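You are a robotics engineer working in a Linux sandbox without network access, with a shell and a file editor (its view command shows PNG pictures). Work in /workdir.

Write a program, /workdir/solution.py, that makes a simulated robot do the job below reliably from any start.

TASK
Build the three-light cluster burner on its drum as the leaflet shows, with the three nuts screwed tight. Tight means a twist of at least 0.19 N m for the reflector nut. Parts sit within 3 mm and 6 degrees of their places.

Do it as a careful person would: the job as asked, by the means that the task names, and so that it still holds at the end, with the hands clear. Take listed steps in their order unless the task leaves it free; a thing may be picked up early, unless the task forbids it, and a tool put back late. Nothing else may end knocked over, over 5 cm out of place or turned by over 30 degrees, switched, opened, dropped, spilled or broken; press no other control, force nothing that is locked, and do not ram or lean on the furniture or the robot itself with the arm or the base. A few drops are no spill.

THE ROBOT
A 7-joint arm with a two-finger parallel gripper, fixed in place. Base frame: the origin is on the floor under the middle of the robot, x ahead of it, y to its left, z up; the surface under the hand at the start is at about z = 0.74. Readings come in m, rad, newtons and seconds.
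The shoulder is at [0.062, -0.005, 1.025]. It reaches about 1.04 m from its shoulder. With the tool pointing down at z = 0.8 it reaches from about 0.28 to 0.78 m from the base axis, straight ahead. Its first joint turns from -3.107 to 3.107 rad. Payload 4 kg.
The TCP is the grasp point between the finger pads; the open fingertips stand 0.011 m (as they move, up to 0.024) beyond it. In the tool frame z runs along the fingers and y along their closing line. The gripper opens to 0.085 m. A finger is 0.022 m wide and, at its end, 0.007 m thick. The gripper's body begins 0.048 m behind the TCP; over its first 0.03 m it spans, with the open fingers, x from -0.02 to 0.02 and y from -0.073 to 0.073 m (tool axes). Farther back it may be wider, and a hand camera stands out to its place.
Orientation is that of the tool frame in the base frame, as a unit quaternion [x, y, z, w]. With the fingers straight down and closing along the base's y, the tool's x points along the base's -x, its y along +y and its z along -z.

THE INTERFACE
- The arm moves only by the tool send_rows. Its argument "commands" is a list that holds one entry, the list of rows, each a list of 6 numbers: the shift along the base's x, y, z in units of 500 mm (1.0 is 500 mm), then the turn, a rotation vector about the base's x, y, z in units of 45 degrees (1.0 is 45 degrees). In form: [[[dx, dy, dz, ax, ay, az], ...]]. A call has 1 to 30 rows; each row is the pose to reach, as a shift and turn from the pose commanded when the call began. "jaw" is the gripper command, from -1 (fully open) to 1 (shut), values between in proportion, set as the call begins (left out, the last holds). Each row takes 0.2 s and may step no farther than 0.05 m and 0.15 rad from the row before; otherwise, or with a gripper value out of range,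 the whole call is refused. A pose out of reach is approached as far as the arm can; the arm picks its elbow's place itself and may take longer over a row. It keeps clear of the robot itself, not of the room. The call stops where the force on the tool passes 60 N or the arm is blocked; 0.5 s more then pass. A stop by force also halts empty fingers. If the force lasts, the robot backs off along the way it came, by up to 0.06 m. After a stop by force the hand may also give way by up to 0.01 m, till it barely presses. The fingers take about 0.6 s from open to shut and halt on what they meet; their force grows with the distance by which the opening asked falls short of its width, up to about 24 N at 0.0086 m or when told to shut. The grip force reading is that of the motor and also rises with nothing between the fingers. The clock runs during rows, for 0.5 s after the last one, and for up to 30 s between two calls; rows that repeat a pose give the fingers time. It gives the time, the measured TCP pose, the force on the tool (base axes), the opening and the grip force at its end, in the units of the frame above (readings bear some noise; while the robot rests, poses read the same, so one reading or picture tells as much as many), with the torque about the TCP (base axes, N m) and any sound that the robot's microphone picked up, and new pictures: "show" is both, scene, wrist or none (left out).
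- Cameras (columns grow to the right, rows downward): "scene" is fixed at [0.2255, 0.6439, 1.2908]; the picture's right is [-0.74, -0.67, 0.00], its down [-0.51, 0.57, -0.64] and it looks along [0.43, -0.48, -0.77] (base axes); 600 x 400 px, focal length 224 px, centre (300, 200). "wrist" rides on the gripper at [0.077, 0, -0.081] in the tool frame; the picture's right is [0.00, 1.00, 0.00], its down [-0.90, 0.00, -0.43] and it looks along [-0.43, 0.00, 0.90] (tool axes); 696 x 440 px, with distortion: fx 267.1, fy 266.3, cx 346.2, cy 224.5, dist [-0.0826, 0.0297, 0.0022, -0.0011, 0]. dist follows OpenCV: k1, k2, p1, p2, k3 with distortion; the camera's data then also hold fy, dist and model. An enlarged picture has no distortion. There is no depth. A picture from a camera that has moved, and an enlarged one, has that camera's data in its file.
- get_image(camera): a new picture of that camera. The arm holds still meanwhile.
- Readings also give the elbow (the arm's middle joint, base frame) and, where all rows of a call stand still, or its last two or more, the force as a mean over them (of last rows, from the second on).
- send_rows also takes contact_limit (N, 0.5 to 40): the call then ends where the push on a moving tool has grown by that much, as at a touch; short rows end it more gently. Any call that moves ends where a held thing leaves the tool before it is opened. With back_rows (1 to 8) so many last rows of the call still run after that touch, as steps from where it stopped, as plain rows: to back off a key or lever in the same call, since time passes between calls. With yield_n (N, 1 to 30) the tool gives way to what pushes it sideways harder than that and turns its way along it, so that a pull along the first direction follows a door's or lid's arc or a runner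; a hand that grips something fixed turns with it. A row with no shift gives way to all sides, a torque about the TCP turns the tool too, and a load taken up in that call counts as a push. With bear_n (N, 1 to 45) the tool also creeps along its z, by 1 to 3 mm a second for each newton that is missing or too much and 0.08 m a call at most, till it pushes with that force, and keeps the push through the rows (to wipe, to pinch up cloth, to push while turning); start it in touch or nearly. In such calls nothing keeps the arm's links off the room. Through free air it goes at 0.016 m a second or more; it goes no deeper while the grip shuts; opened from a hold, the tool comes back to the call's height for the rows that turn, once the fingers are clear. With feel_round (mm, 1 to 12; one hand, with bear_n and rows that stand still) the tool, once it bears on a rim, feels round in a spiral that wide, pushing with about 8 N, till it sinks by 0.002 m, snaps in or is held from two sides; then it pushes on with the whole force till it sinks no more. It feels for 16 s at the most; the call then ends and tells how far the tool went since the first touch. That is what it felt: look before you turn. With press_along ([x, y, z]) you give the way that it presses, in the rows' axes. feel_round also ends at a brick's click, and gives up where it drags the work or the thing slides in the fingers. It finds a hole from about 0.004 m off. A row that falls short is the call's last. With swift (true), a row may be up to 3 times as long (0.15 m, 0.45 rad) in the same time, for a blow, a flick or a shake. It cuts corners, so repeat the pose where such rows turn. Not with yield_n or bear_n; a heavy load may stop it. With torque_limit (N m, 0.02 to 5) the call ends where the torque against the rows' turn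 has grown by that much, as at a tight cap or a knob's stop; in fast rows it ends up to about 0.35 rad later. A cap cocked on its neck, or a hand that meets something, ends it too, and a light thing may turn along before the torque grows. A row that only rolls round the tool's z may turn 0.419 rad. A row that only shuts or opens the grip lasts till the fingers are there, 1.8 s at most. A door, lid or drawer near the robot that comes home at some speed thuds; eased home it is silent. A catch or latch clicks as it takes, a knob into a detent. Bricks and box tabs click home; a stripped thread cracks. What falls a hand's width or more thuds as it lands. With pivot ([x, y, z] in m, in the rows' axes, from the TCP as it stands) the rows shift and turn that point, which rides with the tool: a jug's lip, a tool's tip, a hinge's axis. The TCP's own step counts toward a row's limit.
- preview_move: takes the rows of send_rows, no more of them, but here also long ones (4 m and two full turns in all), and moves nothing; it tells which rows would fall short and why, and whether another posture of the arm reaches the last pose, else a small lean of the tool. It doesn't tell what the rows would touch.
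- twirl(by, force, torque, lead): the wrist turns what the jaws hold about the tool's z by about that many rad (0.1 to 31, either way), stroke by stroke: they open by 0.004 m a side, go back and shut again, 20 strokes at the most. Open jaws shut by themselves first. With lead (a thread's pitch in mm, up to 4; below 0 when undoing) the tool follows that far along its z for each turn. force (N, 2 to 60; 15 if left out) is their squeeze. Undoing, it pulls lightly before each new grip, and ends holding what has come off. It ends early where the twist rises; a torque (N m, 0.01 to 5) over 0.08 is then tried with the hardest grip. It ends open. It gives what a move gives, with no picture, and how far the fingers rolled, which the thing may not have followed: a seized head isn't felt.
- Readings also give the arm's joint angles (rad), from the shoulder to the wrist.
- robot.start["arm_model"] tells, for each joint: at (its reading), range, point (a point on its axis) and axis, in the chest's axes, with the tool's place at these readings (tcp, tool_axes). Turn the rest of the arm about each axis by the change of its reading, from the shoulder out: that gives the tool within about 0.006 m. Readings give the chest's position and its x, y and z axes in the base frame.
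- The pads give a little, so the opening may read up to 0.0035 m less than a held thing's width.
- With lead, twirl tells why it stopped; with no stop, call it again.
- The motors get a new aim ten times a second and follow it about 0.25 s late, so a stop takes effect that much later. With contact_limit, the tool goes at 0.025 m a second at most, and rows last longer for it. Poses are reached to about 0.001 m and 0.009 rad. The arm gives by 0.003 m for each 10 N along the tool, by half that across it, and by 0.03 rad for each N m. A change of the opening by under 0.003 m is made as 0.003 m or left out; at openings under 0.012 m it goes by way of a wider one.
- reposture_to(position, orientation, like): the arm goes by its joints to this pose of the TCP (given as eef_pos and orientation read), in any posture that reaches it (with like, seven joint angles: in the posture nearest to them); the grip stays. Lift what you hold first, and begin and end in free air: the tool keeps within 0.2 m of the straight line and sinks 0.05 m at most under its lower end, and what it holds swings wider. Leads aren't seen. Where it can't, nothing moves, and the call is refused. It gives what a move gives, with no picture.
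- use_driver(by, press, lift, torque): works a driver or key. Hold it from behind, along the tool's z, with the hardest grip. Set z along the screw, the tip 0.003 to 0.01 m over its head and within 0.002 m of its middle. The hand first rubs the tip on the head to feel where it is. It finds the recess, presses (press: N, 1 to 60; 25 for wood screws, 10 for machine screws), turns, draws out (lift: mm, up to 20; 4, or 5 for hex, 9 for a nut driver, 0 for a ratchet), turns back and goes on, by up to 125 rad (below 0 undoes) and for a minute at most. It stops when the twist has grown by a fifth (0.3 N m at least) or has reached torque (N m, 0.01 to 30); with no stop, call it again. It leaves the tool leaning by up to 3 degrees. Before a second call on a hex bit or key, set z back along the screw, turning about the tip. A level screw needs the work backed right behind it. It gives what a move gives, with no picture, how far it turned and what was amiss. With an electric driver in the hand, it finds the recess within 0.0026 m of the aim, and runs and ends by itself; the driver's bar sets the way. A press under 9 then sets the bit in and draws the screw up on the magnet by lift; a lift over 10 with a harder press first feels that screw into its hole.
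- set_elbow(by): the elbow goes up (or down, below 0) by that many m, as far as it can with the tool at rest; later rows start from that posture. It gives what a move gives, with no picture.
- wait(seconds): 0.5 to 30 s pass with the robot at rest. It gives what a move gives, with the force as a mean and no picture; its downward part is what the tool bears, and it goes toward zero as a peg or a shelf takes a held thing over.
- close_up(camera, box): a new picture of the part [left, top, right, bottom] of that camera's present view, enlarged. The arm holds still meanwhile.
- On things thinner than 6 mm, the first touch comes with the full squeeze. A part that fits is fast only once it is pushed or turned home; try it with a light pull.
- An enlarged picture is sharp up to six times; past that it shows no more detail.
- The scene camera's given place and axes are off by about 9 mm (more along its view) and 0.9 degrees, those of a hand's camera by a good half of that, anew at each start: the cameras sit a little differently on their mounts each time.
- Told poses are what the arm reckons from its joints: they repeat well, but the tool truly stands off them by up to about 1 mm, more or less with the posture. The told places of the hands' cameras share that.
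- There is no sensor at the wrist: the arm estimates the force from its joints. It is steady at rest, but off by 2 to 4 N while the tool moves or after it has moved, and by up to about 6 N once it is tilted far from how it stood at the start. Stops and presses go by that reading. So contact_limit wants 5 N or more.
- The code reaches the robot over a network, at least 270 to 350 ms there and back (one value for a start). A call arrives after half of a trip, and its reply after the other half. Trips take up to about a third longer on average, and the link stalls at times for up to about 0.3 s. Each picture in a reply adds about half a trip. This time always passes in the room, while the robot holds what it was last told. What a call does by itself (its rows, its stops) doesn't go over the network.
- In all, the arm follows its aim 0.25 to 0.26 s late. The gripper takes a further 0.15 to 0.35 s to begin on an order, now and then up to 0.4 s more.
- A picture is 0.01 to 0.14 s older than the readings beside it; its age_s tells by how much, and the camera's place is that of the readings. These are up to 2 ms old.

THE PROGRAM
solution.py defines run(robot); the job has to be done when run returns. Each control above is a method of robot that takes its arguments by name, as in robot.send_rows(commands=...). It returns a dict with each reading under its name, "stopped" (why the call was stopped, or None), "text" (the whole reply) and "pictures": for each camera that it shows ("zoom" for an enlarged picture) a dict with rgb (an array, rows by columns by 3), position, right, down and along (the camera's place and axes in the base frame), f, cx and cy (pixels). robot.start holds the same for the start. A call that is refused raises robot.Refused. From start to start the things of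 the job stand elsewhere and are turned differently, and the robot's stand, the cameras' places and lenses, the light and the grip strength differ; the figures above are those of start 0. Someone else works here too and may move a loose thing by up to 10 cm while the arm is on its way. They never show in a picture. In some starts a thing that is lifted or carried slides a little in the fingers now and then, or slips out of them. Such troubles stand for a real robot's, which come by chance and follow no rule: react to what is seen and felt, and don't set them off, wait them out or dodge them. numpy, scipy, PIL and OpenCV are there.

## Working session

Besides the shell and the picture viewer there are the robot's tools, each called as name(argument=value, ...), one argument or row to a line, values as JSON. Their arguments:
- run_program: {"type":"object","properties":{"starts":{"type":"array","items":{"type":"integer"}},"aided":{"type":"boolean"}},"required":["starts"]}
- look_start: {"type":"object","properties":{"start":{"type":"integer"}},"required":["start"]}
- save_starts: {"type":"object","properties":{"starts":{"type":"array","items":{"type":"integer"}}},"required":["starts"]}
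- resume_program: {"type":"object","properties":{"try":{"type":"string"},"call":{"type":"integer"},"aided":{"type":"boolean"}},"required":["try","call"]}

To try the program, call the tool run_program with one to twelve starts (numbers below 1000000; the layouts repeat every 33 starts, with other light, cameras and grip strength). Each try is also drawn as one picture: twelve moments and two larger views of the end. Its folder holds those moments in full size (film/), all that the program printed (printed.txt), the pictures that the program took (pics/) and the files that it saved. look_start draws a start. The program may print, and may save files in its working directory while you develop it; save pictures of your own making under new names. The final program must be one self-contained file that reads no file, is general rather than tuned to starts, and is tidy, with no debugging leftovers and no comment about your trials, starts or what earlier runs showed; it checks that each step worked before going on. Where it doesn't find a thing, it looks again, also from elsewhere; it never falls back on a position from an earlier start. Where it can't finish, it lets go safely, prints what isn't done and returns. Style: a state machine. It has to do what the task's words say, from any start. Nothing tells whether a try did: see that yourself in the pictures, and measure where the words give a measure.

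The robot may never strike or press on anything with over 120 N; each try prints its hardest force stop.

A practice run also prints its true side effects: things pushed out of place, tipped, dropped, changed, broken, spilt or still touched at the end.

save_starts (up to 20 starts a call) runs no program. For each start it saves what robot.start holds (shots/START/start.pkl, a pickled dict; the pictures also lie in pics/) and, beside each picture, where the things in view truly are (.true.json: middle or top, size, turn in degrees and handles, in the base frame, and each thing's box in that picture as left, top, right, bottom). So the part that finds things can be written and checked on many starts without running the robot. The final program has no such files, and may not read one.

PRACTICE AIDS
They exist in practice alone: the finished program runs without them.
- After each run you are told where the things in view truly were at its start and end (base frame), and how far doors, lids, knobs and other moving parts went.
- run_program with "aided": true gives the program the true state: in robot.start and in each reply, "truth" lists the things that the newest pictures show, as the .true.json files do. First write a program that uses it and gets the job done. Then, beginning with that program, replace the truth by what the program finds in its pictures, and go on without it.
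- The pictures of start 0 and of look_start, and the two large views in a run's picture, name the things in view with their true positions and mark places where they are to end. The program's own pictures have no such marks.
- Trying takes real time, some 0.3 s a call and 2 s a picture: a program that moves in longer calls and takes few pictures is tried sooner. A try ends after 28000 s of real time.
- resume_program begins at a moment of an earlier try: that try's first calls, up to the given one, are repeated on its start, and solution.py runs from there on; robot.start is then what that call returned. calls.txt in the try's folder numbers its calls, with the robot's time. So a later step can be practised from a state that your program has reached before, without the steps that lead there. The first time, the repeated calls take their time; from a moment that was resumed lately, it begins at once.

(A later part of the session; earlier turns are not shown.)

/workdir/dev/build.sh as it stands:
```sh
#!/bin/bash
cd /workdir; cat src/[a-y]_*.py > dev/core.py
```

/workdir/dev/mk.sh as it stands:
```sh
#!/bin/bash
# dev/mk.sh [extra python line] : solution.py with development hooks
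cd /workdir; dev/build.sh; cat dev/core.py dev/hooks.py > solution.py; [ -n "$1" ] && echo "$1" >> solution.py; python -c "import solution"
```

run_program(
  starts=[10,19,1,2,3,9,11,23,24,25,29,30],
  aided=true,
)

```text
start 10: the program crashed; ended at 86 s after 43 calls; force stops 0; side effects: none; picture: runs/023_start10/film.png
truly, at the start (base frame, m): cluster drum middle [0.508, 0.352, 0.78], turned -91.0 degrees; spacer sleeve middle [0.488, 0.69, 0.76], turned -26.0 degrees; clay nozzle middle [0.533, 0.113, 0.766], turned -179.0 degrees; round mantle middle [0.44, 0.086, 0.77], turned -62.0 degrees; spacer sleeve middle [0.366, 0.6, 0.76], turned 16.0 degrees; clay nozzle middle [0.554, 0.172, 0.766], turned -21.0 degrees; round mantle middle [0.394, 0.186, 0.77], turned 14.0 degrees; spacer sleeve middle [0.38, 0.747, 0.76], turned -126.0 degrees; clay nozzle middle [0.364, 0.083, 0.766], turned 131.0 degrees; round mantle middle [0.525, 0.015, 0.77], turned -31.0 degrees; enamel reflector middle [0.512, 0.575, 0.762], turned -100.0 degrees; pilot tube middle [0.536, 0.708, 0.797], turned -100.0 degrees; reflector nut middle [0.447, 0.205, 0.756], turned 173.0 degrees; reflector nut middle [0.381, 0.017, 0.756], turned 149.0 degrees; reflector nut middle [0.44, 0.023, 0.756], turned 95.0 degrees; cluster burner parts board middle [0.495, 0.12, 0.745], turned -90.0 degrees
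truly, at the end (base frame, m): cluster drum middle [0.508, 0.352, 0.78], turned -91.0 degrees; spacer sleeve middle [0.488, 0.69, 0.76], turned -26.0 degrees; clay nozzle middle [0.533, 0.113, 0.766], turned -179.0 degrees; round mantle middle [0.44, 0.086, 0.77], turned -62.0 degrees; spacer sleeve middle [0.366, 0.6, 0.76], turned 16.0 degrees; clay nozzle middle [0.554, 0.172, 0.766], turned -21.0 degrees; round mantle middle [0.394, 0.186, 0.77], turned 14.0 degrees; spacer sleeve middle [0.38, 0.747, 0.76], turned -126.0 degrees; clay nozzle middle [0.364, 0.083, 0.766], turned 131.0 degrees; round mantle middle [0.525, 0.015, 0.77], turned -31.0 degrees; enamel reflector middle [0.512, 0.575, 0.762], turned -100.0 degrees; pilot tube middle [0.536, 0.708, 0.797], turned -100.0 degrees; reflector nut middle [0.447, 0.205, 0.756], turned 173.0 degrees; reflector nut middle [0.381, 0.017, 0.756], turned 149.0 degrees; reflector nut middle [0.44, 0.023, 0.756], turned 95.0 degrees; cluster burner parts board middle [0.495, 0.12, 0.745], turned -90.0 degrees
Traceback (most recent call last):
  File "solution.py", line 1845, in run
    state=state()
  File "solution.py", line 1468, in take_stock
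    Finder(self.views.pop(0), world).observe()
    ~~~~~~~~~~~~~~~~~~~~~~~~~~~~~~~~~~~~~~~~^^
  File "solution.py", line 1834, in observe
    R.p('   observe %.0fs'%(_tm.process_time()-t0),'gone',len([t for t in old if t not in f.world.loose]),[(t.kind.name[:6],np.round(t.middle*1e3).astype(int).tolist(),'' if t.upright else 'tilt%.0f'%np.degrees(np.arccos(t.pose.axis[2])),round(float(t.score),2),'' if t.sure else '?') for t in new],wanted and new and _mm(min((t.middle-wanted.middle for t in new),key=np.linalg.norm)))
                                                                                                                                                                              ^^^^^^^^^
AttributeError: 'Thing' object has no attribute 'upright'

start 19: the program crashed; ended at 77 s after 42 calls; force stops 0; side effects: none; picture: runs/023_start19/film.png
truly, at the start (base frame, m): cluster drum middle [0.513, 0.329, 0.78], turned -177.0 degrees; spacer sleeve middle [0.441, 0.689, 0.76], turned -165.0 degrees; clay nozzle middle [0.428, 0.139, 0.766], turned 1.0 degrees; round mantle middle [0.611, 0.168, 0.77], turned 164.0 degrees; spacer sleeve middle [0.367, 0.59, 0.76], turned 139.0 degrees; clay nozzle middle [0.49, 0.027, 0.766], turned 101.0 degrees; round mantle middle [0.494, 0.092, 0.77], turned 33.0 degrees; spacer sleeve middle [0.389, 0.488, 0.76], turned -153.0 degrees; clay nozzle middle [0.51, 0.144, 0.766], turned -18.0 degrees; round mantle middle [0.621, -0.107, 0.753], turned 158.0 degrees; enamel reflector middle [0.523, 0.516, 0.762], turned 15.0 degrees; pilot tube middle [0.52, 0.685, 0.797], turned -86.0 degrees; reflector nut middle [0.447, 0.026, 0.756], turned -47.0 degrees; reflector nut middle [0.373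, -0.044, 0.756], turned 78.0 degrees; reflector nut middle [0.358, 0.009, 0.756], turned 144.0 degrees; cluster burner parts board middle [0.487, 0.588, 0.757], turned -86.0 degrees
truly, at the end (base frame, m): cluster drum middle [0.513, 0.329, 0.78], turned -177.0 degrees; spacer sleeve middle [0.441, 0.689, 0.76], turned -165.0 degrees; clay nozzle middle [0.428, 0.139, 0.766], turned 1.0 degrees; spacer sleeve middle [0.367, 0.59, 0.76], turned 139.0 degrees; clay nozzle middle [0.49, 0.027, 0.766], turned 101.0 degrees; round mantle middle [0.494, 0.092, 0.77], turned 33.0 degrees; spacer sleeve middle [0.389, 0.488, 0.76], turned -153.0 degrees; clay nozzle middle [0.51, 0.144, 0.766], turned -18.0 degrees; round mantle middle [0.621, -0.107, 0.753], turned 158.0 degrees; enamel reflector middle [0.523, 0.516, 0.762], turned 15.0 degrees; pilot tube middle [0.52, 0.685, 0.797], turned -86.0 degrees; reflector nut middle [0.447, 0.026, 0.756], turned -47.0 degrees; reflector nut middle [0.373, -0.044, 0.756], turned 78.0 degrees; reflector nut middle [0.358, 0.009, 0.756], turned 144.0 degrees; cluster burner parts board middle [0.487, 0.588, 0.757], turned -86.0 degrees; cluster burner leaflet middle [0.8, 0.235, 0.873], turned -97.0 degrees
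Traceback (most recent call last):
  File "solution.py", line 1845, in run
    state=state()
  File "solution.py", line 1468, in take_stock
    Finder(self.views.pop(0), world).observe()
    ~~~~~~~~~~~~~~~~~~~~~~~~~~~~~~~~~~~~~~~~^^
  File "solution.py", line 1834, in observe
    R.p('   observe %.0fs'%(_tm.process_time()-t0),'gone',len([t for t in old if t not in f.world.loose]),[(t.kind.name[:6],np.round(t.middle*1e3).astype(int).tolist(),'' if t.upright else 'tilt%.0f'%np.degrees(np.arccos(t.pose.axis[2])),round(float(t.score),2),'' if t.sure else '?') for t in new],wanted and new and _mm(min((t.middle-wanted.middle for t in new),key=np.linalg.norm)))
                                                                                                                                                                              ^^^^^^^^^
AttributeError: 'Thing' object has no attribute 'upright'

start 1: the program crashed; ended at 81 s after 42 calls; force stops 0; side effects: none; picture: runs/023_start1/film.png
truly, at the start (base frame, m): cluster drum middle [0.427, 0.431, 0.78], turned -18.0 degrees; spacer sleeve middle [0.379, 0.846, 0.75], turned 176.0 degrees; clay nozzle middle [0.412, 0.061, 0.766], turned 179.0 degrees; round mantle middle [0.524, 0.268, 0.77], turned 25.0 degrees; spacer sleeve middle [0.307, 0.774, 0.76], turned 42.0 degrees; clay nozzle middle [0.44, 0.192, 0.766], turned 85.0 degrees; round mantle middle [0.485, 0.167, 0.77], turned -167.0 degrees; spacer sleeve middle [0.307, 0.66, 0.76], turned -144.0 degrees; clay nozzle middle [0.312, 0.164, 0.766], turned 92.0 degrees; round mantle middle [0.579, 0.115, 0.77], turned -60.0 degrees; enamel reflector middle [0.428, 0.672, 0.762], turned -81.0 degrees; pilot tube middle [0.485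, 0.785, 0.797], turned -90.0 degrees; reflector nut middle [0.364, 0.077, 0.756], turned -119.0 degrees; reflector nut middle [0.318, 0.073, 0.756], turned 95.0 degrees; reflector nut middle [0.47, 0.259, 0.756], turned -86.0 degrees; cluster burner parts board middle [0.441, 0.162, 0.745], turned -88.0 degrees
truly, at the end (base frame, m): cluster drum middle [0.427, 0.431, 0.78], turned -18.0 degrees; spacer sleeve middle [0.379, 0.846, 0.75], turned 176.0 degrees; round mantle middle [0.524, 0.268, 0.77], turned 25.0 degrees; spacer sleeve middle [0.307, 0.774, 0.76], turned 42.0 degrees; spacer sleeve middle [0.307, 0.66, 0.76], turned -144.0 degrees; clay nozzle middle [0.312, 0.164, 0.766], turned 92.0 degrees; enamel reflector middle [0.428, 0.672, 0.762], turned -81.0 degrees; pilot tube middle [0.485, 0.785, 0.797], turned -90.0 degrees; reflector nut middle [0.364, 0.077, 0.756], turned -119.0 degrees; reflector nut middle [0.318, 0.073, 0.756], turned 95.0 degrees; cluster burner parts board middle [0.445, 0.69, 0.757], turned -90.0 degrees; cluster burner parts board middle [0.441, 0.162, 0.745], turned -88.0 degrees; cluster burner leaflet middle [0.816, 0.495, 0.873], turned -73.0 degrees
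Traceback (most recent call last):
  File "solution.py", line 1845, in run
    state=state()
  File "solution.py", line 1468, in take_stock
    Finder(self.views.pop(0), world).observe()
    ~~~~~~~~~~~~~~~~~~~~~~~~~~~~~~~~~~~~~~~~^^
  File "solution.py", line 1834, in observe
    R.p('   observe %.0fs'%(_tm.process_time()-t0),'gone',len([t for t in old if t not in f.world.loose]),[(t.kind.name[:6],np.round(t.middle*1e3).astype(int).tolist(),'' if t.upright else 'tilt%.0f'%np.degrees(np.arccos(t.pose.axis[2])),round(float(t.score),2),'' if t.sure else '?') for t in new],wanted and new and _mm(min((t.middle-wanted.middle for t in new),key=np.linalg.norm)))
                                                                                                                                                                              ^^^^^^^^^
AttributeError: 'Thing' object has no attribute 'upright'

start 2: the program crashed; ended at 81 s after 43 calls; force stops 0; side effects: none; picture: runs/023_start2/film.png
truly, at the start (base frame, m): cluster drum middle [0.612, 0.377, 0.78], turned 92.0 degrees; spacer sleeve middle [0.538, 0.709, 0.76], turned -16.0 degrees; clay nozzle middle [0.633, 0.22, 0.766], turned -89.0 degrees; round mantle middle [0.583, 0.095, 0.77], turned -70.0 degrees; spacer sleeve middle [0.46, 0.572, 0.76], turned -112.0 degrees; clay nozzle middle [0.63, 0.185, 0.766], turned -105.0 degrees; round mantle middle [0.675, 0.12, 0.77], turned -90.0 degrees; spacer sleeve middle [0.497, 0.573, 0.76], turned -102.0 degrees; clay nozzle middle [0.528, 0.03, 0.766], turned 72.0 degrees; round mantle middle [0.599, 0.038, 0.77], turned -29.0 degrees; enamel reflector middle [0.606, 0.601, 0.762], turned -94.0 degrees; pilot tube middle [0.617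, 0.735, 0.797], turned -94.0 degrees; reflector nut middle [0.711, 0.216, 0.756], turned -163.0 degrees; reflector nut middle [0.458, 0.169, 0.756], turned 78.0 degrees; reflector nut middle [0.508, 0.078, 0.756], turned -93.0 degrees; cluster burner parts board middle [0.595, 0.12, 0.745], turned -90.0 degrees
truly, at the end (base frame, m): cluster drum middle [0.612, 0.377, 0.78], turned 92.0 degrees; spacer sleeve middle [0.538, 0.709, 0.76], turned -16.0 degrees; clay nozzle middle [0.633, 0.22, 0.766], turned -89.0 degrees; round mantle middle [0.583, 0.095, 0.77], turned -70.0 degrees; spacer sleeve middle [0.46, 0.572, 0.76], turned -112.0 degrees; clay nozzle middle [0.63, 0.185, 0.766], turned -105.0 degrees; round mantle middle [0.675, 0.12, 0.77], turned -90.0 degrees; spacer sleeve middle [0.497, 0.573, 0.76], turned -102.0 degrees; clay nozzle middle [0.528, 0.03, 0.766], turned 72.0 degrees; round mantle middle [0.599, 0.038, 0.77], turned -29.0 degrees; enamel reflector middle [0.606, 0.601, 0.762], turned -94.0 degrees; pilot tube middle [0.617, 0.735, 0.797], turned -94.0 degrees; reflector nut middle [0.458, 0.169, 0.756], turned 78.0 degrees; reflector nut middle [0.508, 0.078, 0.756], turned -93.0 degrees; cluster burner leaflet middle [0.889, 0.437, 0.873], turned -78.0 degrees; cluster burner parts board middle [0.595, 0.12, 0.745], turned -90.0 degrees
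Traceback (most recent call last):
  File "solution.py", line 1845, in run
    state=state()
  File "solution.py", line 1468, in take_stock
    Finder(self.views.pop(0), world).observe()
    ~~~~~~~~~~~~~~~~~~~~~~~~~~~~~~~~~~~~~~~~^^
  File "solution.py", line 1834, in observe
    R.p('   observe %.0fs'%(_tm.process_time()-t0),'gone',len([t for t in old if t not in f.world.loose]),[(t.kind.name[:6],np.round(t.middle*1e3).astype(int).tolist(),'' if t.upright else 'tilt%.0f'%np.degrees(np.arccos(t.pose.axis[2])),round(float(t.score),2),'' if t.sure else '?') for t in new],wanted and new and _mm(min((t.middle-wanted.middle for t in new),key=np.linalg.norm)))
                                                                                                                                                                              ^^^^^^^^^
AttributeError: 'Thing' object has no attribute 'upright'

start 3: the program crashed; ended at 79 s after 42 calls; force stops 0; side effects: none; picture: runs/023_start3/film.png
truly, at the start (base frame, m): cluster drum middle [0.483, 0.354, 0.78], turned -88.0 degrees; spacer sleeve middle [0.601, 0.716, 0.76], turned -163.0 degrees; clay nozzle middle [0.45, 0.209, 0.766], turned -29.0 degrees; round mantle middle [0.539, 0.202, 0.77], turned -168.0 degrees; spacer sleeve middle [0.359, 0.674, 0.76], turned -46.0 degrees; clay nozzle middle [0.394, 0.156, 0.766], turned 177.0 degrees; round mantle middle [0.559, 0.135, 0.77], turned -95.0 degrees; spacer sleeve middle [0.37, 0.534, 0.76], turned 49.0 degrees; clay nozzle middle [0.464, 0.141, 0.766], turned -34.0 degrees; round mantle middle [0.592, 0.078, 0.77], turned 54.0 degrees; enamel reflector middle [0.5, 0.575, 0.762], turned -140.0 degrees; pilot tube middle [0.535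, 0.735, 0.797], turned -90.0 degrees; reflector nut middle [0.358, 0.094, 0.756], turned -31.0 degrees; reflector nut middle [0.467, 0.08, 0.756], turned -101.0 degrees; reflector nut middle [0.42, 0.027, 0.756], turned -128.0 degrees; cluster burner parts board middle [0.495, 0.12, 0.745], turned -90.0 degrees
truly, at the end (base frame, m): cluster drum middle [0.483, 0.354, 0.78], turned -88.0 degrees; spacer sleeve middle [0.601, 0.716, 0.76], turned -163.0 degrees; clay nozzle middle [0.45, 0.209, 0.766], turned -29.0 degrees; spacer sleeve middle [0.359, 0.674, 0.76], turned -46.0 degrees; clay nozzle middle [0.394, 0.156, 0.766], turned 177.0 degrees; spacer sleeve middle [0.37, 0.534, 0.76], turned 49.0 degrees; clay nozzle middle [0.464, 0.141, 0.766], turned -34.0 degrees; enamel reflector middle [0.5, 0.575, 0.762], turned -140.0 degrees; pilot tube middle [0.535, 0.735, 0.797], turned -90.0 degrees; reflector nut middle [0.358, 0.094, 0.756], turned -31.0 degrees; reflector nut middle [0.467, 0.08, 0.756], turned -101.0 degrees; reflector nut middle [0.42, 0.027, 0.756], turned -128.0 degrees; cluster burner parts board middle [0.495, 0.12, 0.745], turned -90.0 degrees; cluster burner parts board middle [0.495, 0.64, 0.757], turned -90.0 degrees; cluster burner leaflet middle [0.85, 0.328, 0.873], turned -84.0 degrees
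Traceback (most recent call last):
  File "solution.py", line 1845, in run
    state=state()
  File "solution.py", line 1468, in take_stock
    Finder(self.views.pop(0), world).observe()
    ~~~~~~~~~~~~~~~~~~~~~~~~~~~~~~~~~~~~~~~~^^
  File "solution.py", line 1834, in observe
    R.p('   observe %.0fs'%(_tm.process_time()-t0),'gone',len([t for t in old if t not in f.world.loose]),[(t.kind.name[:6],np.round(t.middle*1e3).astype(int).tolist(),'' if t.upright else 'tilt%.0f'%np.degrees(np.arccos(t.pose.axis[2])),round(float(t.score),2),'' if t.sure else '?') for t in new],wanted and new and _mm(min((t.middle-wanted.middle for t in new),key=np.linalg.norm)))
                                                                                                                                                                              ^^^^^^^^^
AttributeError: 'Thing' object has no attribute 'upright'

start 9: the program crashed; ended at 79 s after 42 calls; force stops 0; side effects: none; picture: runs/023_start9/film.png
truly, at the start (base frame, m): cluster drum middle [0.427, 0.469, 0.78], turned 3.0 degrees; spacer sleeve middle [0.378, 0.813, 0.76], turned -86.0 degrees; clay nozzle middle [0.418, 0.113, 0.766], turned 171.0 degrees; round mantle middle [0.404, 0.173, 0.77], turned -107.0 degrees; spacer sleeve middle [0.309, 0.641, 0.76], turned 154.0 degrees; clay nozzle middle [0.382, 0.231, 0.766], turned 143.0 degrees; round mantle middle [0.35, 0.113, 0.77], turned 92.0 degrees; spacer sleeve middle [0.401, 0.745, 0.76], turned 67.0 degrees; clay nozzle middle [0.459, 0.298, 0.766], turned -39.0 degrees; round mantle middle [0.495, 0.123, 0.77], turned 92.0 degrees; enamel reflector middle [0.536, 0.635, 0.762], turned -88.0 degrees; pilot tube middle [0.485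, 0.835, 0.797], turned -90.0 degrees; reflector nut middle [0.39, 0.312, 0.756], turned 0.0 degrees; reflector nut middle [0.326, 0.245, 0.756], turned -118.0 degrees; reflector nut middle [0.338, 0.314, 0.756], turned 148.0 degrees; cluster burner parts board middle [0.421, 0.218, 0.745], turned -88.0 degrees
truly, at the end (base frame, m): cluster drum middle [0.427, 0.469, 0.78], turned 3.0 degrees; spacer sleeve middle [0.378, 0.813, 0.76], turned -86.0 degrees; round mantle middle [0.404, 0.173, 0.77], turned -107.0 degrees; spacer sleeve middle [0.309, 0.641, 0.76], turned 154.0 degrees; clay nozzle middle [0.382, 0.231, 0.766], turned 143.0 degrees; spacer sleeve middle [0.401, 0.745, 0.76], turned 67.0 degrees; enamel reflector middle [0.536, 0.635, 0.762], turned -88.0 degrees; pilot tube middle [0.485, 0.835, 0.797], turned -90.0 degrees; reflector nut middle [0.39, 0.312, 0.756], turned 0.0 degrees; reflector nut middle [0.326, 0.245, 0.756], turned -118.0 degrees; reflector nut middle [0.338, 0.314, 0.756], turned 148.0 degrees; cluster burner parts board middle [0.421, 0.218, 0.745], turned -88.0 degrees; cluster burner parts board middle [0.445, 0.74, 0.757], turned -90.0 degrees; cluster burner leaflet middle [0.762, 0.391, 0.873], turned -98.0 degrees
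Traceback (most recent call last):
  File "solution.py", line 1845, in run
    state=state()
  File "solution.py", line 1468, in take_stock
    Finder(self.views.pop(0), world).observe()
    ~~~~~~~~~~~~~~~~~~~~~~~~~~~~~~~~~~~~~~~~^^
  File "solution.py", line 1834, in observe
    R.p('   observe %.0fs'%(_tm.process_time()-t0),'gone',len([t for t in old if t not in f.world.loose]),[(t.kind.name[:6],np.round(t.middle*1e3).astype(int).tolist(),'' if t.upright else 'tilt%.0f'%np.degrees(np.arccos(t.pose.axis[2])),round(float(t.score),2),'' if t.sure else '?') for t in new],wanted and new and _mm(min((t.middle-wanted.middle for t in new),key=np.linalg.norm)))
                                                                                                                                                                              ^^^^^^^^^
AttributeError: 'Thing' object has no attribute 'upright'

start 11: the program crashed; ended at 77 s after 42 calls; force stops 0; side effects: none; picture: runs/023_start11/film.png
truly, at the start (base frame, m): cluster drum middle [0.598, 0.377, 0.78], turned -21.0 degrees; spacer sleeve middle [0.576, 0.748, 0.76], turned 173.0 degrees; clay nozzle middle [0.498, -0.008, 0.766], turned 160.0 degrees; round mantle middle [0.359, -0.044, 0.753], turned -68.0 degrees; spacer sleeve middle [0.428, 0.609, 0.76], turned -166.0 degrees; clay nozzle middle [0.425, 0.221, 0.766], turned 103.0 degrees; round mantle middle [0.625, 0.146, 0.77], turned 0.0 degrees; spacer sleeve middle [0.511, 0.648, 0.76], turned -153.0 degrees; clay nozzle middle [0.477, 0.126, 0.766], turned -161.0 degrees; round mantle middle [0.665, -0.011, 0.77], turned -128.0 degrees; enamel reflector middle [0.613, 0.581, 0.762], turned -10.0 degrees; pilot tube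 middle [0.614, 0.74, 0.797], turned -94.0 degrees; reflector nut middle [0.419, 0.085, 0.756], turned -91.0 degrees; reflector nut middle [0.56, 0.165, 0.756], turned -176.0 degrees; reflector nut middle [0.462, 0.18, 0.756], turned 33.0 degrees; cluster burner parts board middle [0.545, 0.12, 0.745], turned -90.0 degrees
truly, at the end (base frame, m): cluster drum middle [0.598, 0.377, 0.78], turned -21.0 degrees; spacer sleeve middle [0.576, 0.748, 0.76], turned 173.0 degrees; clay nozzle middle [0.498, -0.008, 0.766], turned 160.0 degrees; round mantle middle [0.359, -0.044, 0.753], turned -68.0 degrees; spacer sleeve middle [0.428, 0.609, 0.76], turned -166.0 degrees; clay nozzle middle [0.425, 0.221, 0.766], turned 103.0 degrees; round mantle middle [0.625, 0.146, 0.77], turned 0.0 degrees; spacer sleeve middle [0.511, 0.648, 0.76], turned -153.0 degrees; clay nozzle middle [0.477, 0.126, 0.766], turned -161.0 degrees; round mantle middle [0.665, -0.011, 0.77], turned -128.0 degrees; enamel reflector middle [0.613, 0.581, 0.762], turned -10.0 degrees; pilot tube middle [0.614, 0.74, 0.797], turned -94.0 degrees; reflector nut middle [0.419, 0.085, 0.756], turned -91.0 degrees; reflector nut middle [0.56, 0.165, 0.756], turned -176.0 degrees; reflector nut middle [0.462, 0.18, 0.756], turned 33.0 degrees; cluster burner leaflet middle [0.896, 0.424, 0.873], turned -92.0 degrees
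Traceback (most recent call last):
  File "solution.py", line 1845, in run
    state=state()
  File "solution.py", line 1468, in take_stock
    Finder(self.views.pop(0), world).observe()
    ~~~~~~~~~~~~~~~~~~~~~~~~~~~~~~~~~~~~~~~~^^
  File "solution.py", line 1834, in observe
    R.p('   observe %.0fs'%(_tm.process_time()-t0),'gone',len([t for t in old if t not in f.world.loose]),[(t.kind.name[:6],np.round(t.middle*1e3).astype(int).tolist(),'' if t.upright else 'tilt%.0f'%np.degrees(np.arccos(t.pose.axis[2])),round(float(t.score),2),'' if t.sure else '?') for t in new],wanted and new and _mm(min((t.middle-wanted.middle for t in new),key=np.linalg.norm)))
                                                                                                                                                                              ^^^^^^^^^
AttributeError: 'Thing' object has no attribute 'upright'

start 23: the program crashed; ended at 90 s after 43 calls; force stops 0; side effects: none; picture: runs/023_start23/film.png
truly, at the start (base frame, m): cluster drum middle [0.47, 0.319, 0.78], turned 93.0 degrees; spacer sleeve middle [0.404, 0.752, 0.75], turned -9.0 degrees; clay nozzle middle [0.398, 0.114, 0.766], turned 41.0 degrees; round mantle middle [0.449, 0.105, 0.77], turned -90.0 degrees; spacer sleeve middle [0.415, 0.477, 0.76], turned -134.0 degrees; clay nozzle middle [0.507, 0.154, 0.766], turned 84.0 degrees; round mantle middle [0.575, 0.094, 0.77], turned 167.0 degrees; spacer sleeve middle [0.377, 0.678, 0.76], turned -85.0 degrees; clay nozzle middle [0.423, 0.022, 0.766], turned 71.0 degrees; round mantle middle [0.544, -0.04, 0.77], turned 148.0 degrees; enamel reflector middle [0.539, 0.569, 0.762], turned 1.0 degrees; pilot tube middle [0.533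, 0.678, 0.797], turned -92.0 degrees; reflector nut middle [0.444, -0.034, 0.756], turned 34.0 degrees; reflector nut middle [0.381, 0.023, 0.756], turned -102.0 degrees; reflector nut middle [0.471, 0.025, 0.756], turned 62.0 degrees; cluster burner parts board middle [0.523, 0.082, 0.745], turned -92.0 degrees
truly, at the end (base frame, m): cluster drum middle [0.47, 0.319, 0.78], turned 93.0 degrees; spacer sleeve middle [0.404, 0.752, 0.75], turned -9.0 degrees; clay nozzle middle [0.398, 0.114, 0.766], turned 41.0 degrees; spacer sleeve middle [0.415, 0.477, 0.76], turned -134.0 degrees; clay nozzle middle [0.507, 0.154, 0.766], turned 84.0 degrees; spacer sleeve middle [0.377, 0.678, 0.76], turned -85.0 degrees; enamel reflector middle [0.539, 0.569, 0.762], turned 1.0 degrees; pilot tube middle [0.533, 0.678, 0.797], turned -92.0 degrees; reflector nut middle [0.381, 0.023, 0.756], turned -102.0 degrees; cluster burner parts board middle [0.523, 0.082, 0.745], turned -92.0 degrees; cluster burner parts board middle [0.49, 0.585, 0.757], turned -92.0 degrees; cluster burner leaflet middle [0.82, 0.33, 0.873], turned -88.0 degrees
Traceback (most recent call last):
  File "solution.py", line 1845, in run
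    state=state()
  File "solution.py", line 1468, in take_stock
    Finder(self.views.pop(0), world).observe()
    ~~~~~~~~~~~~~~~~~~~~~~~~~~~~~~~~~~~~~~~~^^
  File "solution.py", line 1834, in observe
    R.p('   observe %.0fs'%(_tm.process_time()-t0),'gone',len([t for t in old if t not in f.world.loose]),[(t.kind.name[:6],np.round(t.middle*1e3).astype(int).tolist(),'' if t.upright else 'tilt%.0f'%np.degrees(np.arccos(t.pose.axis[2])),round(float(t.score),2),'' if t.sure else '?') for t in new],wanted and new and _mm(min((t.middle-wanted.middle for t in new),key=np.linalg.norm)))
                                                                                                                                                                              ^^^^^^^^^
AttributeError: 'Thing' object has no attribute 'upright'

start 24: the program crashed; ended at 88 s after 43 calls; force stops 0; side effects: none; picture: runs/023_start24/film.png
truly, at the start (base frame, m): cluster drum middle [0.473, 0.469, 0.78], turned -103.0 degrees; spacer sleeve middle [0.609, 0.768, 0.75], turned -96.0 degrees; clay nozzle middle [0.489, 0.307, 0.766], turned 81.0 degrees; round mantle middle [0.539, 0.312, 0.77], turned 50.0 degrees; spacer sleeve middle [0.316, 0.851, 0.76], turned 32.0 degrees; clay nozzle middle [0.307, 0.29, 0.766], turned -59.0 degrees; round mantle middle [0.339, 0.219, 0.77], turned 156.0 degrees; spacer sleeve middle [0.321, 0.631, 0.76], turned -59.0 degrees; clay nozzle middle [0.431, 0.18, 0.766], turned 105.0 degrees; round mantle middle [0.578, 0.127, 0.77], turned 113.0 degrees; enamel reflector middle [0.444, 0.725, 0.762], turned -16.0 degrees; pilot tube middle [0.485, 0.835, 0.797], turned -90.0 degrees; reflector nut middle [0.375, 0.268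, 0.756], turned 176.0 degrees; reflector nut middle [0.398, 0.223, 0.756], turned -163.0 degrees; reflector nut middle [0.382, 0.136, 0.756], turned 1.0 degrees
truly, at the end (base frame, m): cluster drum middle [0.473, 0.469, 0.78], turned -103.0 degrees; spacer sleeve middle [0.609, 0.768, 0.75], turned -96.0 degrees; clay nozzle middle [0.489, 0.307, 0.766], turned 81.0 degrees; round mantle middle [0.539, 0.312, 0.77], turned 50.0 degrees; spacer sleeve middle [0.316, 0.851, 0.76], turned 32.0 degrees; clay nozzle middle [0.307, 0.29, 0.766], turned -59.0 degrees; round mantle middle [0.339, 0.219, 0.77], turned 156.0 degrees; spacer sleeve middle [0.321, 0.631, 0.76], turned -59.0 degrees; clay nozzle middle [0.431, 0.18, 0.766], turned 105.0 degrees; round mantle middle [0.578, 0.127, 0.77], turned 113.0 degrees; enamel reflector middle [0.444, 0.725, 0.762], turned -16.0 degrees; pilot tube middle [0.485, 0.835, 0.797], turned -90.0 degrees; reflector nut middle [0.375, 0.268, 0.756], turned 176.0 degrees; reflector nut middle [0.398, 0.223, 0.756], turned -163.0 degrees; reflector nut middle [0.382, 0.136, 0.756], turned 1.0 degrees; cluster burner parts board middle [0.445, 0.22, 0.745], turned -90.0 degrees
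Traceback (most recent call last):
  File "solution.py", line 1845, in run
    state=state()
  File "solution.py", line 1468, in take_stock
    Finder(self.views.pop(0), world).observe()
    ~~~~~~~~~~~~~~~~~~~~~~~~~~~~~~~~~~~~~~~~^^
  File "solution.py", line 1834, in observe
    R.p('   observe %.0fs'%(_tm.process_time()-t0),'gone',len([t for t in old if t not in f.world.loose]),[(t.kind.name[:6],np.round(t.middle*1e3).astype(int).tolist(),'' if t.upright else 'tilt%.0f'%np.degrees(np.arccos(t.pose.axis[2])),round(float(t.score),2),'' if t.sure else '?') for t in new],wanted and new and _mm(min((t.middle-wanted.middle for t in new),key=np.linalg.norm)))
                                                                                                                                                                              ^^^^^^^^^
AttributeError: 'Thing' object has no attribute 'upright'

start 25: the program crashed; ended at 77 s after 43 calls; force stops 0; side effects: none; picture: runs/023_start25/film.png
truly, at the start (base frame, m): cluster drum middle [0.589, 0.368, 0.78], turned 169.0 degrees; spacer sleeve middle [0.462, 0.707, 0.76], turned -100.0 degrees; clay nozzle middle [0.579, 0.192, 0.766], turned -97.0 degrees; round mantle middle [0.616, 0.166, 0.77], turned -84.0 degrees; spacer sleeve middle [0.415, 0.545, 0.76], turned 173.0 degrees; clay nozzle middle [0.497, 0.144, 0.766], turned -169.0 degrees; round mantle middle [0.624, 0.121, 0.77], turned -89.0 degrees; spacer sleeve middle [0.465, 0.605, 0.76], turned -170.0 degrees; clay nozzle middle [0.439, 0.152, 0.766], turned 100.0 degrees; round mantle middle [0.579, 0.088, 0.77], turned -162.0 degrees; enamel reflector middle [0.58, 0.604, 0.762], turned -89.0 degrees; pilot tube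 middle [0.577, 0.739, 0.797], turned -89.0 degrees; reflector nut middle [0.444, 0.109, 0.756], turned -53.0 degrees; reflector nut middle [0.493, -0.006, 0.756], turned 76.0 degrees; reflector nut middle [0.485, 0.065, 0.756], turned -4.0 degrees; cluster burner parts board middle [0.544, 0.12, 0.745], turned -89.0 degrees
truly, at the end (base frame, m): cluster drum middle [0.589, 0.368, 0.78], turned 169.0 degrees; spacer sleeve middle [0.462, 0.707, 0.76], turned -100.0 degrees; clay nozzle middle [0.579, 0.192, 0.766], turned -97.0 degrees; round mantle middle [0.616, 0.166, 0.77], turned -84.0 degrees; spacer sleeve middle [0.415, 0.545, 0.76], turned 173.0 degrees; clay nozzle middle [0.497, 0.144, 0.766], turned -169.0 degrees; round mantle middle [0.624, 0.121, 0.77], turned -89.0 degrees; spacer sleeve middle [0.465, 0.605, 0.76], turned -170.0 degrees; clay nozzle middle [0.439, 0.152, 0.766], turned 100.0 degrees; round mantle middle [0.579, 0.088, 0.77], turned -162.0 degrees; enamel reflector middle [0.58, 0.604, 0.762], turned -89.0 degrees; pilot tube middle [0.577, 0.739, 0.797], turned -89.0 degrees; reflector nut middle [0.444, 0.109, 0.756], turned -53.0 degrees; reflector nut middle [0.493, -0.006, 0.756], turned 76.0 degrees; reflector nut middle [0.485, 0.065, 0.756], turned -4.0 degrees; cluster burner leaflet middle [0.866, 0.288, 0.873], turned -89.0 degrees
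Traceback (most recent call last):
  File "solution.py", line 1845, in run
    state=state()
  File "solution.py", line 1468, in take_stock
    Finder(self.views.pop(0), world).observe()
    ~~~~~~~~~~~~~~~~~~~~~~~~~~~~~~~~~~~~~~~~^^
  File "solution.py", line 1834, in observe
    R.p('   observe %.0fs'%(_tm.process_time()-t0),'gone',len([t for t in old if t not in f.world.loose]),[(t.kind.name[:6],np.round(t.middle*1e3).astype(int).tolist(),'' if t.upright else 'tilt%.0f'%np.degrees(np.arccos(t.pose.axis[2])),round(float(t.score),2),'' if t.sure else '?') for t in new],wanted and new and _mm(min((t.middle-wanted.middle for t in new),key=np.linalg.norm)))
                                                                                                                                                                              ^^^^^^^^^
AttributeError: 'Thing' object has no attribute 'upright'

start 29: the program crashed; ended at 76 s after 43 calls; force stops 0; side effects: none; picture: runs/023_start29/film.png
truly, at the start (base frame, m): cluster drum middle [0.617, 0.355, 0.78], turned -93.0 degrees; spacer sleeve middle [0.565, 0.695, 0.76], turned 43.0 degrees; clay nozzle middle [0.608, 0.229, 0.766], turned 57.0 degrees; round mantle middle [0.482, 0.095, 0.77], turned -28.0 degrees; spacer sleeve middle [0.519, 0.548, 0.76], turned -155.0 degrees; clay nozzle middle [0.53, 0.185, 0.766], turned -96.0 degrees; round mantle middle [0.579, -0.007, 0.77], turned -10.0 degrees; spacer sleeve middle [0.469, 0.57, 0.76], turned 139.0 degrees; clay nozzle middle [0.646, 0.186, 0.766], turned 60.0 degrees; round mantle middle [0.728, 0.041, 0.77], turned 75.0 degrees; enamel reflector middle [0.663, 0.554, 0.762], turned 98.0 degrees; pilot tube middle [0.658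, 0.726, 0.797], turned -94.0 degrees; reflector nut middle [0.463, 0.229, 0.756], turned 138.0 degrees; reflector nut middle [0.528, -0.009, 0.756], turned -105.0 degrees; reflector nut middle [0.485, 0.158, 0.756], turned 42.0 degrees; cluster burner parts board middle [0.595, 0.12, 0.745], turned -90.0 degrees
truly, at the end (base frame, m): cluster drum middle [0.617, 0.355, 0.78], turned -93.0 degrees; spacer sleeve middle [0.565, 0.695, 0.76], turned 43.0 degrees; clay nozzle middle [0.608, 0.229, 0.766], turned 57.0 degrees; round mantle middle [0.482, 0.095, 0.77], turned -28.0 degrees; spacer sleeve middle [0.519, 0.548, 0.76], turned -155.0 degrees; clay nozzle middle [0.53, 0.185, 0.766], turned -96.0 degrees; round mantle middle [0.579, -0.007, 0.77], turned -10.0 degrees; spacer sleeve middle [0.469, 0.57, 0.76], turned 139.0 degrees; clay nozzle middle [0.646, 0.186, 0.766], turned 60.0 degrees; round mantle middle [0.728, 0.041, 0.77], turned 75.0 degrees; enamel reflector middle [0.663, 0.554, 0.762], turned 98.0 degrees; pilot tube middle [0.658, 0.726, 0.797], turned -94.0 degrees; reflector nut middle [0.463, 0.229, 0.756], turned 138.0 degrees; reflector nut middle [0.528, -0.009, 0.756], turned -105.0 degrees; reflector nut middle [0.485, 0.158, 0.756], turned 42.0 degrees; cluster burner parts board middle [0.595, 0.12, 0.745], turned -90.0 degrees
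Traceback (most recent call last):
  File "solution.py", line 1845, in run
    state=state()
  File "solution.py", line 1468, in take_stock
    Finder(self.views.pop(0), world).observe()
    ~~~~~~~~~~~~~~~~~~~~~~~~~~~~~~~~~~~~~~~~^^
  File "solution.py", line 1834, in observe
    R.p('   observe %.0fs'%(_tm.process_time()-t0),'gone',len([t for t in old if t not in f.world.loose]),[(t.kind.name[:6],np.round(t.middle*1e3).astype(int).tolist(),'' if t.upright else 'tilt%.0f'%np.degrees(np.arccos(t.pose.axis[2])),round(float(t.score),2),'' if t.sure else '?') for t in new],wanted and new and _mm(min((t.middle-wanted.middle for t in new),key=np.linalg.norm)))
                                                                                                                                                                              ^^^^^^^^^
AttributeError: 'Thing' object has no attribute 'upright'

start 30: the program crashed; ended at 79 s after 43 calls; force stops 0; side effects: none; picture: runs/023_start30/film.png
truly, at the start (base frame, m): cluster drum middle [0.59, 0.324, 0.78], turned -124.0 degrees; spacer sleeve middle [0.505, 0.708, 0.76], turned 48.0 degrees; clay nozzle middle [0.523, -0.004, 0.766], turned -165.0 degrees; round mantle middle [0.409, 0.099, 0.77], turned 95.0 degrees; spacer sleeve middle [0.431, 0.618, 0.76], turned 19.0 degrees; clay nozzle middle [0.531, 0.03, 0.766], turned 173.0 degrees; round mantle middle [0.483, 0.116, 0.77], turned 52.0 degrees; spacer sleeve middle [0.464, 0.542, 0.76], turned 150.0 degrees; clay nozzle middle [0.407, 0.146, 0.766], turned 24.0 degrees; round mantle middle [0.664, -0.052, 0.77], turned 70.0 degrees; enamel reflector middle [0.583, 0.556, 0.762], turned -88.0 degrees; pilot tube middle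 [0.58, 0.691, 0.797], turned -88.0 degrees; reflector nut middle [0.403, -0.061, 0.753], turned 3.0 degrees; reflector nut middle [0.611, 0.109, 0.756], turned 140.0 degrees; reflector nut middle [0.557, 0.076, 0.756], turned 21.0 degrees; cluster burner parts board middle [0.542, 0.595, 0.757], turned -88.0 degrees
truly, at the end (base frame, m): cluster drum middle [0.59, 0.324, 0.78], turned -124.0 degrees; spacer sleeve middle [0.505, 0.708, 0.76], turned 48.0 degrees; clay nozzle middle [0.523, -0.004, 0.766], turned -165.0 degrees; round mantle middle [0.409, 0.099, 0.77], turned 95.0 degrees; spacer sleeve middle [0.431, 0.618, 0.76], turned 19.0 degrees; clay nozzle middle [0.531, 0.03, 0.766], turned 173.0 degrees; round mantle middle [0.483, 0.116, 0.77], turned 52.0 degrees; spacer sleeve middle [0.464, 0.542, 0.76], turned 150.0 degrees; clay nozzle middle [0.407, 0.146, 0.766], turned 24.0 degrees; enamel reflector middle [0.583, 0.556, 0.762], turned -88.0 degrees; pilot tube middle [0.58, 0.691, 0.797], turned -88.0 degrees; reflector nut middle [0.611, 0.109, 0.756], turned 140.0 degrees; reflector nut middle [0.557, 0.076, 0.756], turned 21.0 degrees; cluster burner leaflet middle [0.832, 0.246, 0.873], turned -86.0 degrees; cluster burner parts board middle [0.545, 0.07, 0.745], turned -90.0 degrees; cluster burner parts board middle [0.542, 0.595, 0.757], turned -88.0 degrees
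Traceback (most recent call last):
  File "solution.py", line 1845, in run
    state=state()
  File "solution.py", line 1468, in take_stock
    Finder(self.views.pop(0), world).observe()
    ~~~~~~~~~~~~~~~~~~~~~~~~~~~~~~~~~~~~~~~~^^
  File "solution.py", line 1834, in observe
    R.p('   observe %.0fs'%(_tm.process_time()-t0),'gone',len([t for t in old if t not in f.world.loose]),[(t.kind.name[:6],np.round(t.middle*1e3).astype(int).tolist(),'' if t.upright else 'tilt%.0f'%np.degrees(np.arccos(t.pose.axis[2])),round(float(t.score),2),'' if t.sure else '?') for t in new],wanted and new and _mm(min((t.middle-wanted.middle for t in new),key=np.linalg.norm)))
                                                                                                                                                                              ^^^^^^^^^
AttributeError: 'Thing' object has no attribute 'upright'
```

```bash
cd /workdir; sed -i "s/'' if t.upright else/'' if t.pose.axis[2]>0.99 else/" dev/hooks.py; grep -c "upright" dev/hooks.py; dev/mk.sh; rm -rf runs/023_*
```

```text
0
```

run_program(
  starts=[10],
  aided=true,
)

```text
start 10: the program ran to its end; ended at 1268 s after 327 calls; force stops 0; side effects: none; picture: runs/024_start10/film.png
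truly, at the start (base frame, m): cluster drum middle [0.508, 0.352, 0.78], turned -91.0 degrees; spacer sleeve middle [0.488, 0.69, 0.76], turned -26.0 degrees; clay nozzle middle [0.533, 0.113, 0.766], turned -179.0 degrees; round mantle middle [0.44, 0.086, 0.77], turned -62.0 degrees; spacer sleeve middle [0.366, 0.6, 0.76], turned 16.0 degrees; clay nozzle middle [0.554, 0.172, 0.766], turned -21.0 degrees; round mantle middle [0.394, 0.186, 0.77], turned 14.0 degrees; spacer sleeve middle [0.38, 0.747, 0.76], turned -126.0 degrees; clay nozzle middle [0.364, 0.083, 0.766], turned 131.0 degrees; round mantle middle [0.525, 0.015, 0.77], turned -31.0 degrees; enamel reflector middle [0.512, 0.575, 0.762], turned -100.0 degrees; pilot tube middle [0.536, 0.708, 0.797], turned -100.0 degrees; reflector nut middle [0.447, 0.205, 0.756], turned 173.0 degrees; reflector nut middle [0.381, 0.017, 0.756], turned 149.0 degrees; reflector nut middle [0.44, 0.023, 0.756], turned 95.0 degrees; cluster burner parts board middle [0.495, 0.12, 0.745], turned -90.0 degrees
truly, at the end (base frame, m): cluster drum middle [0.508, 0.352, 0.78], turned -91.0 degrees; clay nozzle middle [0.551, 0.352, 0.828], turned -158.0 degrees; round mantle middle [0.551, 0.352, 0.855], turned -39.0 degrees; clay nozzle middle [0.481, 0.313, 0.828], turned 2.0 degrees; round mantle middle [0.481, 0.313, 0.855], turned 25.0 degrees; clay nozzle middle [0.483, 0.393, 0.828], turned -170.0 degrees; round mantle middle [0.483, 0.393, 0.855], turned 39.0 degrees; enamel reflector middle [0.505, 0.353, 0.806], turned -91.0 degrees; pilot tube middle [0.505, 0.352, 0.809], turned -114.0 degrees; reflector nut middle [0.551, 0.351, 0.804], turned 167.0 degrees; reflector nut middle [0.483, 0.393,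 0.804], turned -146.0 degrees; reflector nut middle [0.481, 0.313, 0.804], turned 171.0 degrees; cluster burner parts board middle [0.495, 0.12, 0.745], turned -90.0 degrees; cluster burner parts board middle [0.48, 0.622, 0.757], turned -100.0 degrees
The burner is built.
```

```bash
cd /workdir; cat > dev/sum.py <<'EOF'
import glob,re,sys
for f in sorted(glob.glob('/workdir/runs/%s_*/log.txt'%sys.argv[1])):
    L=open(f).read().split('\n'); out=[]
    st=''
    for l in L:
        if l and not l.startswith(' '): st=l.split(' ')[0:3]
        m=re.match(r'\s+observe \d+s gone (\d+) (\[.*\]) (None|\[.*)',l)
        if m and st[0]=='approach':
            n=l.count("('")
            if n<int(m.group(1)): out.append('drop@%s'%st[2])
        if 'RETRY' in l: out.append(l.strip()[6:]+'@'+st[2])
        if 'thud' in l: out.append('THUD@'+st[2])
        if l.startswith('survey') and int(st[2])>5: out.append('S@'+st[2])
    print(f.split('/')[-2],out, L[-2][:30])
EOF
python dev/sum.py 024; grep "^pick" runs/024_start10/log.txt | cut -d']' -f2- | cut -c1-90; grep -c "hooks" solution.py
```

```text
024_start10 [] withdraw n 326 t1264  
 spacer sleeve at [365.8, 600.7, 759.9] lean -0 tilt 0 open 34 cost 0.1
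 spacer sleeve at [379.4, 747.5, 759.9] lean 21 tilt 21 open 34 cost 0.3
 spacer sleeve at [488.2, 689.9, 759.9] lean 21 tilt 21 open 34 cost 0.3
 reflector at [511.9, 576.0, 761.9] lean 6 tilt 6 open 35 cost 0.1
 nut at [446.9, 205.6, 755.9] lean -0 tilt 0 open 40 cost 0.1
 nut at [381.3, 17.4, 755.9] lean 0 tilt 0 open 40 cost 0.2
 nut at [440.3, 23.4, 755.9] lean 0 tilt 0 open 40 cost 0.2
 pilot tube at [536.4, 708.3, 796.9] lean 54 tilt 54 open 32 cost 0.5
 nozzle at [533.2, 113.3, 765.9] lean -0 tilt 0 open 32 cost 0.1
 nozzle at [364.2, 83.4, 765.9] lean -0 tilt 0 open 32 cost 0.1
 nozzle at [554.3, 172.7, 765.9] lean -0 tilt 0 open 32 cost 0.1
 mantle at [440.3, 86.6, 769.9] lean 12 tilt 12 open 42 cost 0.4
 mantle at [525.5, 15.7, 769.9] lean 12 tilt 12 open 42 cost 0.5
 mantle at [394.2, 186.7, 769.9] lean 12 tilt 12 open 42 cost 0.4
1
```

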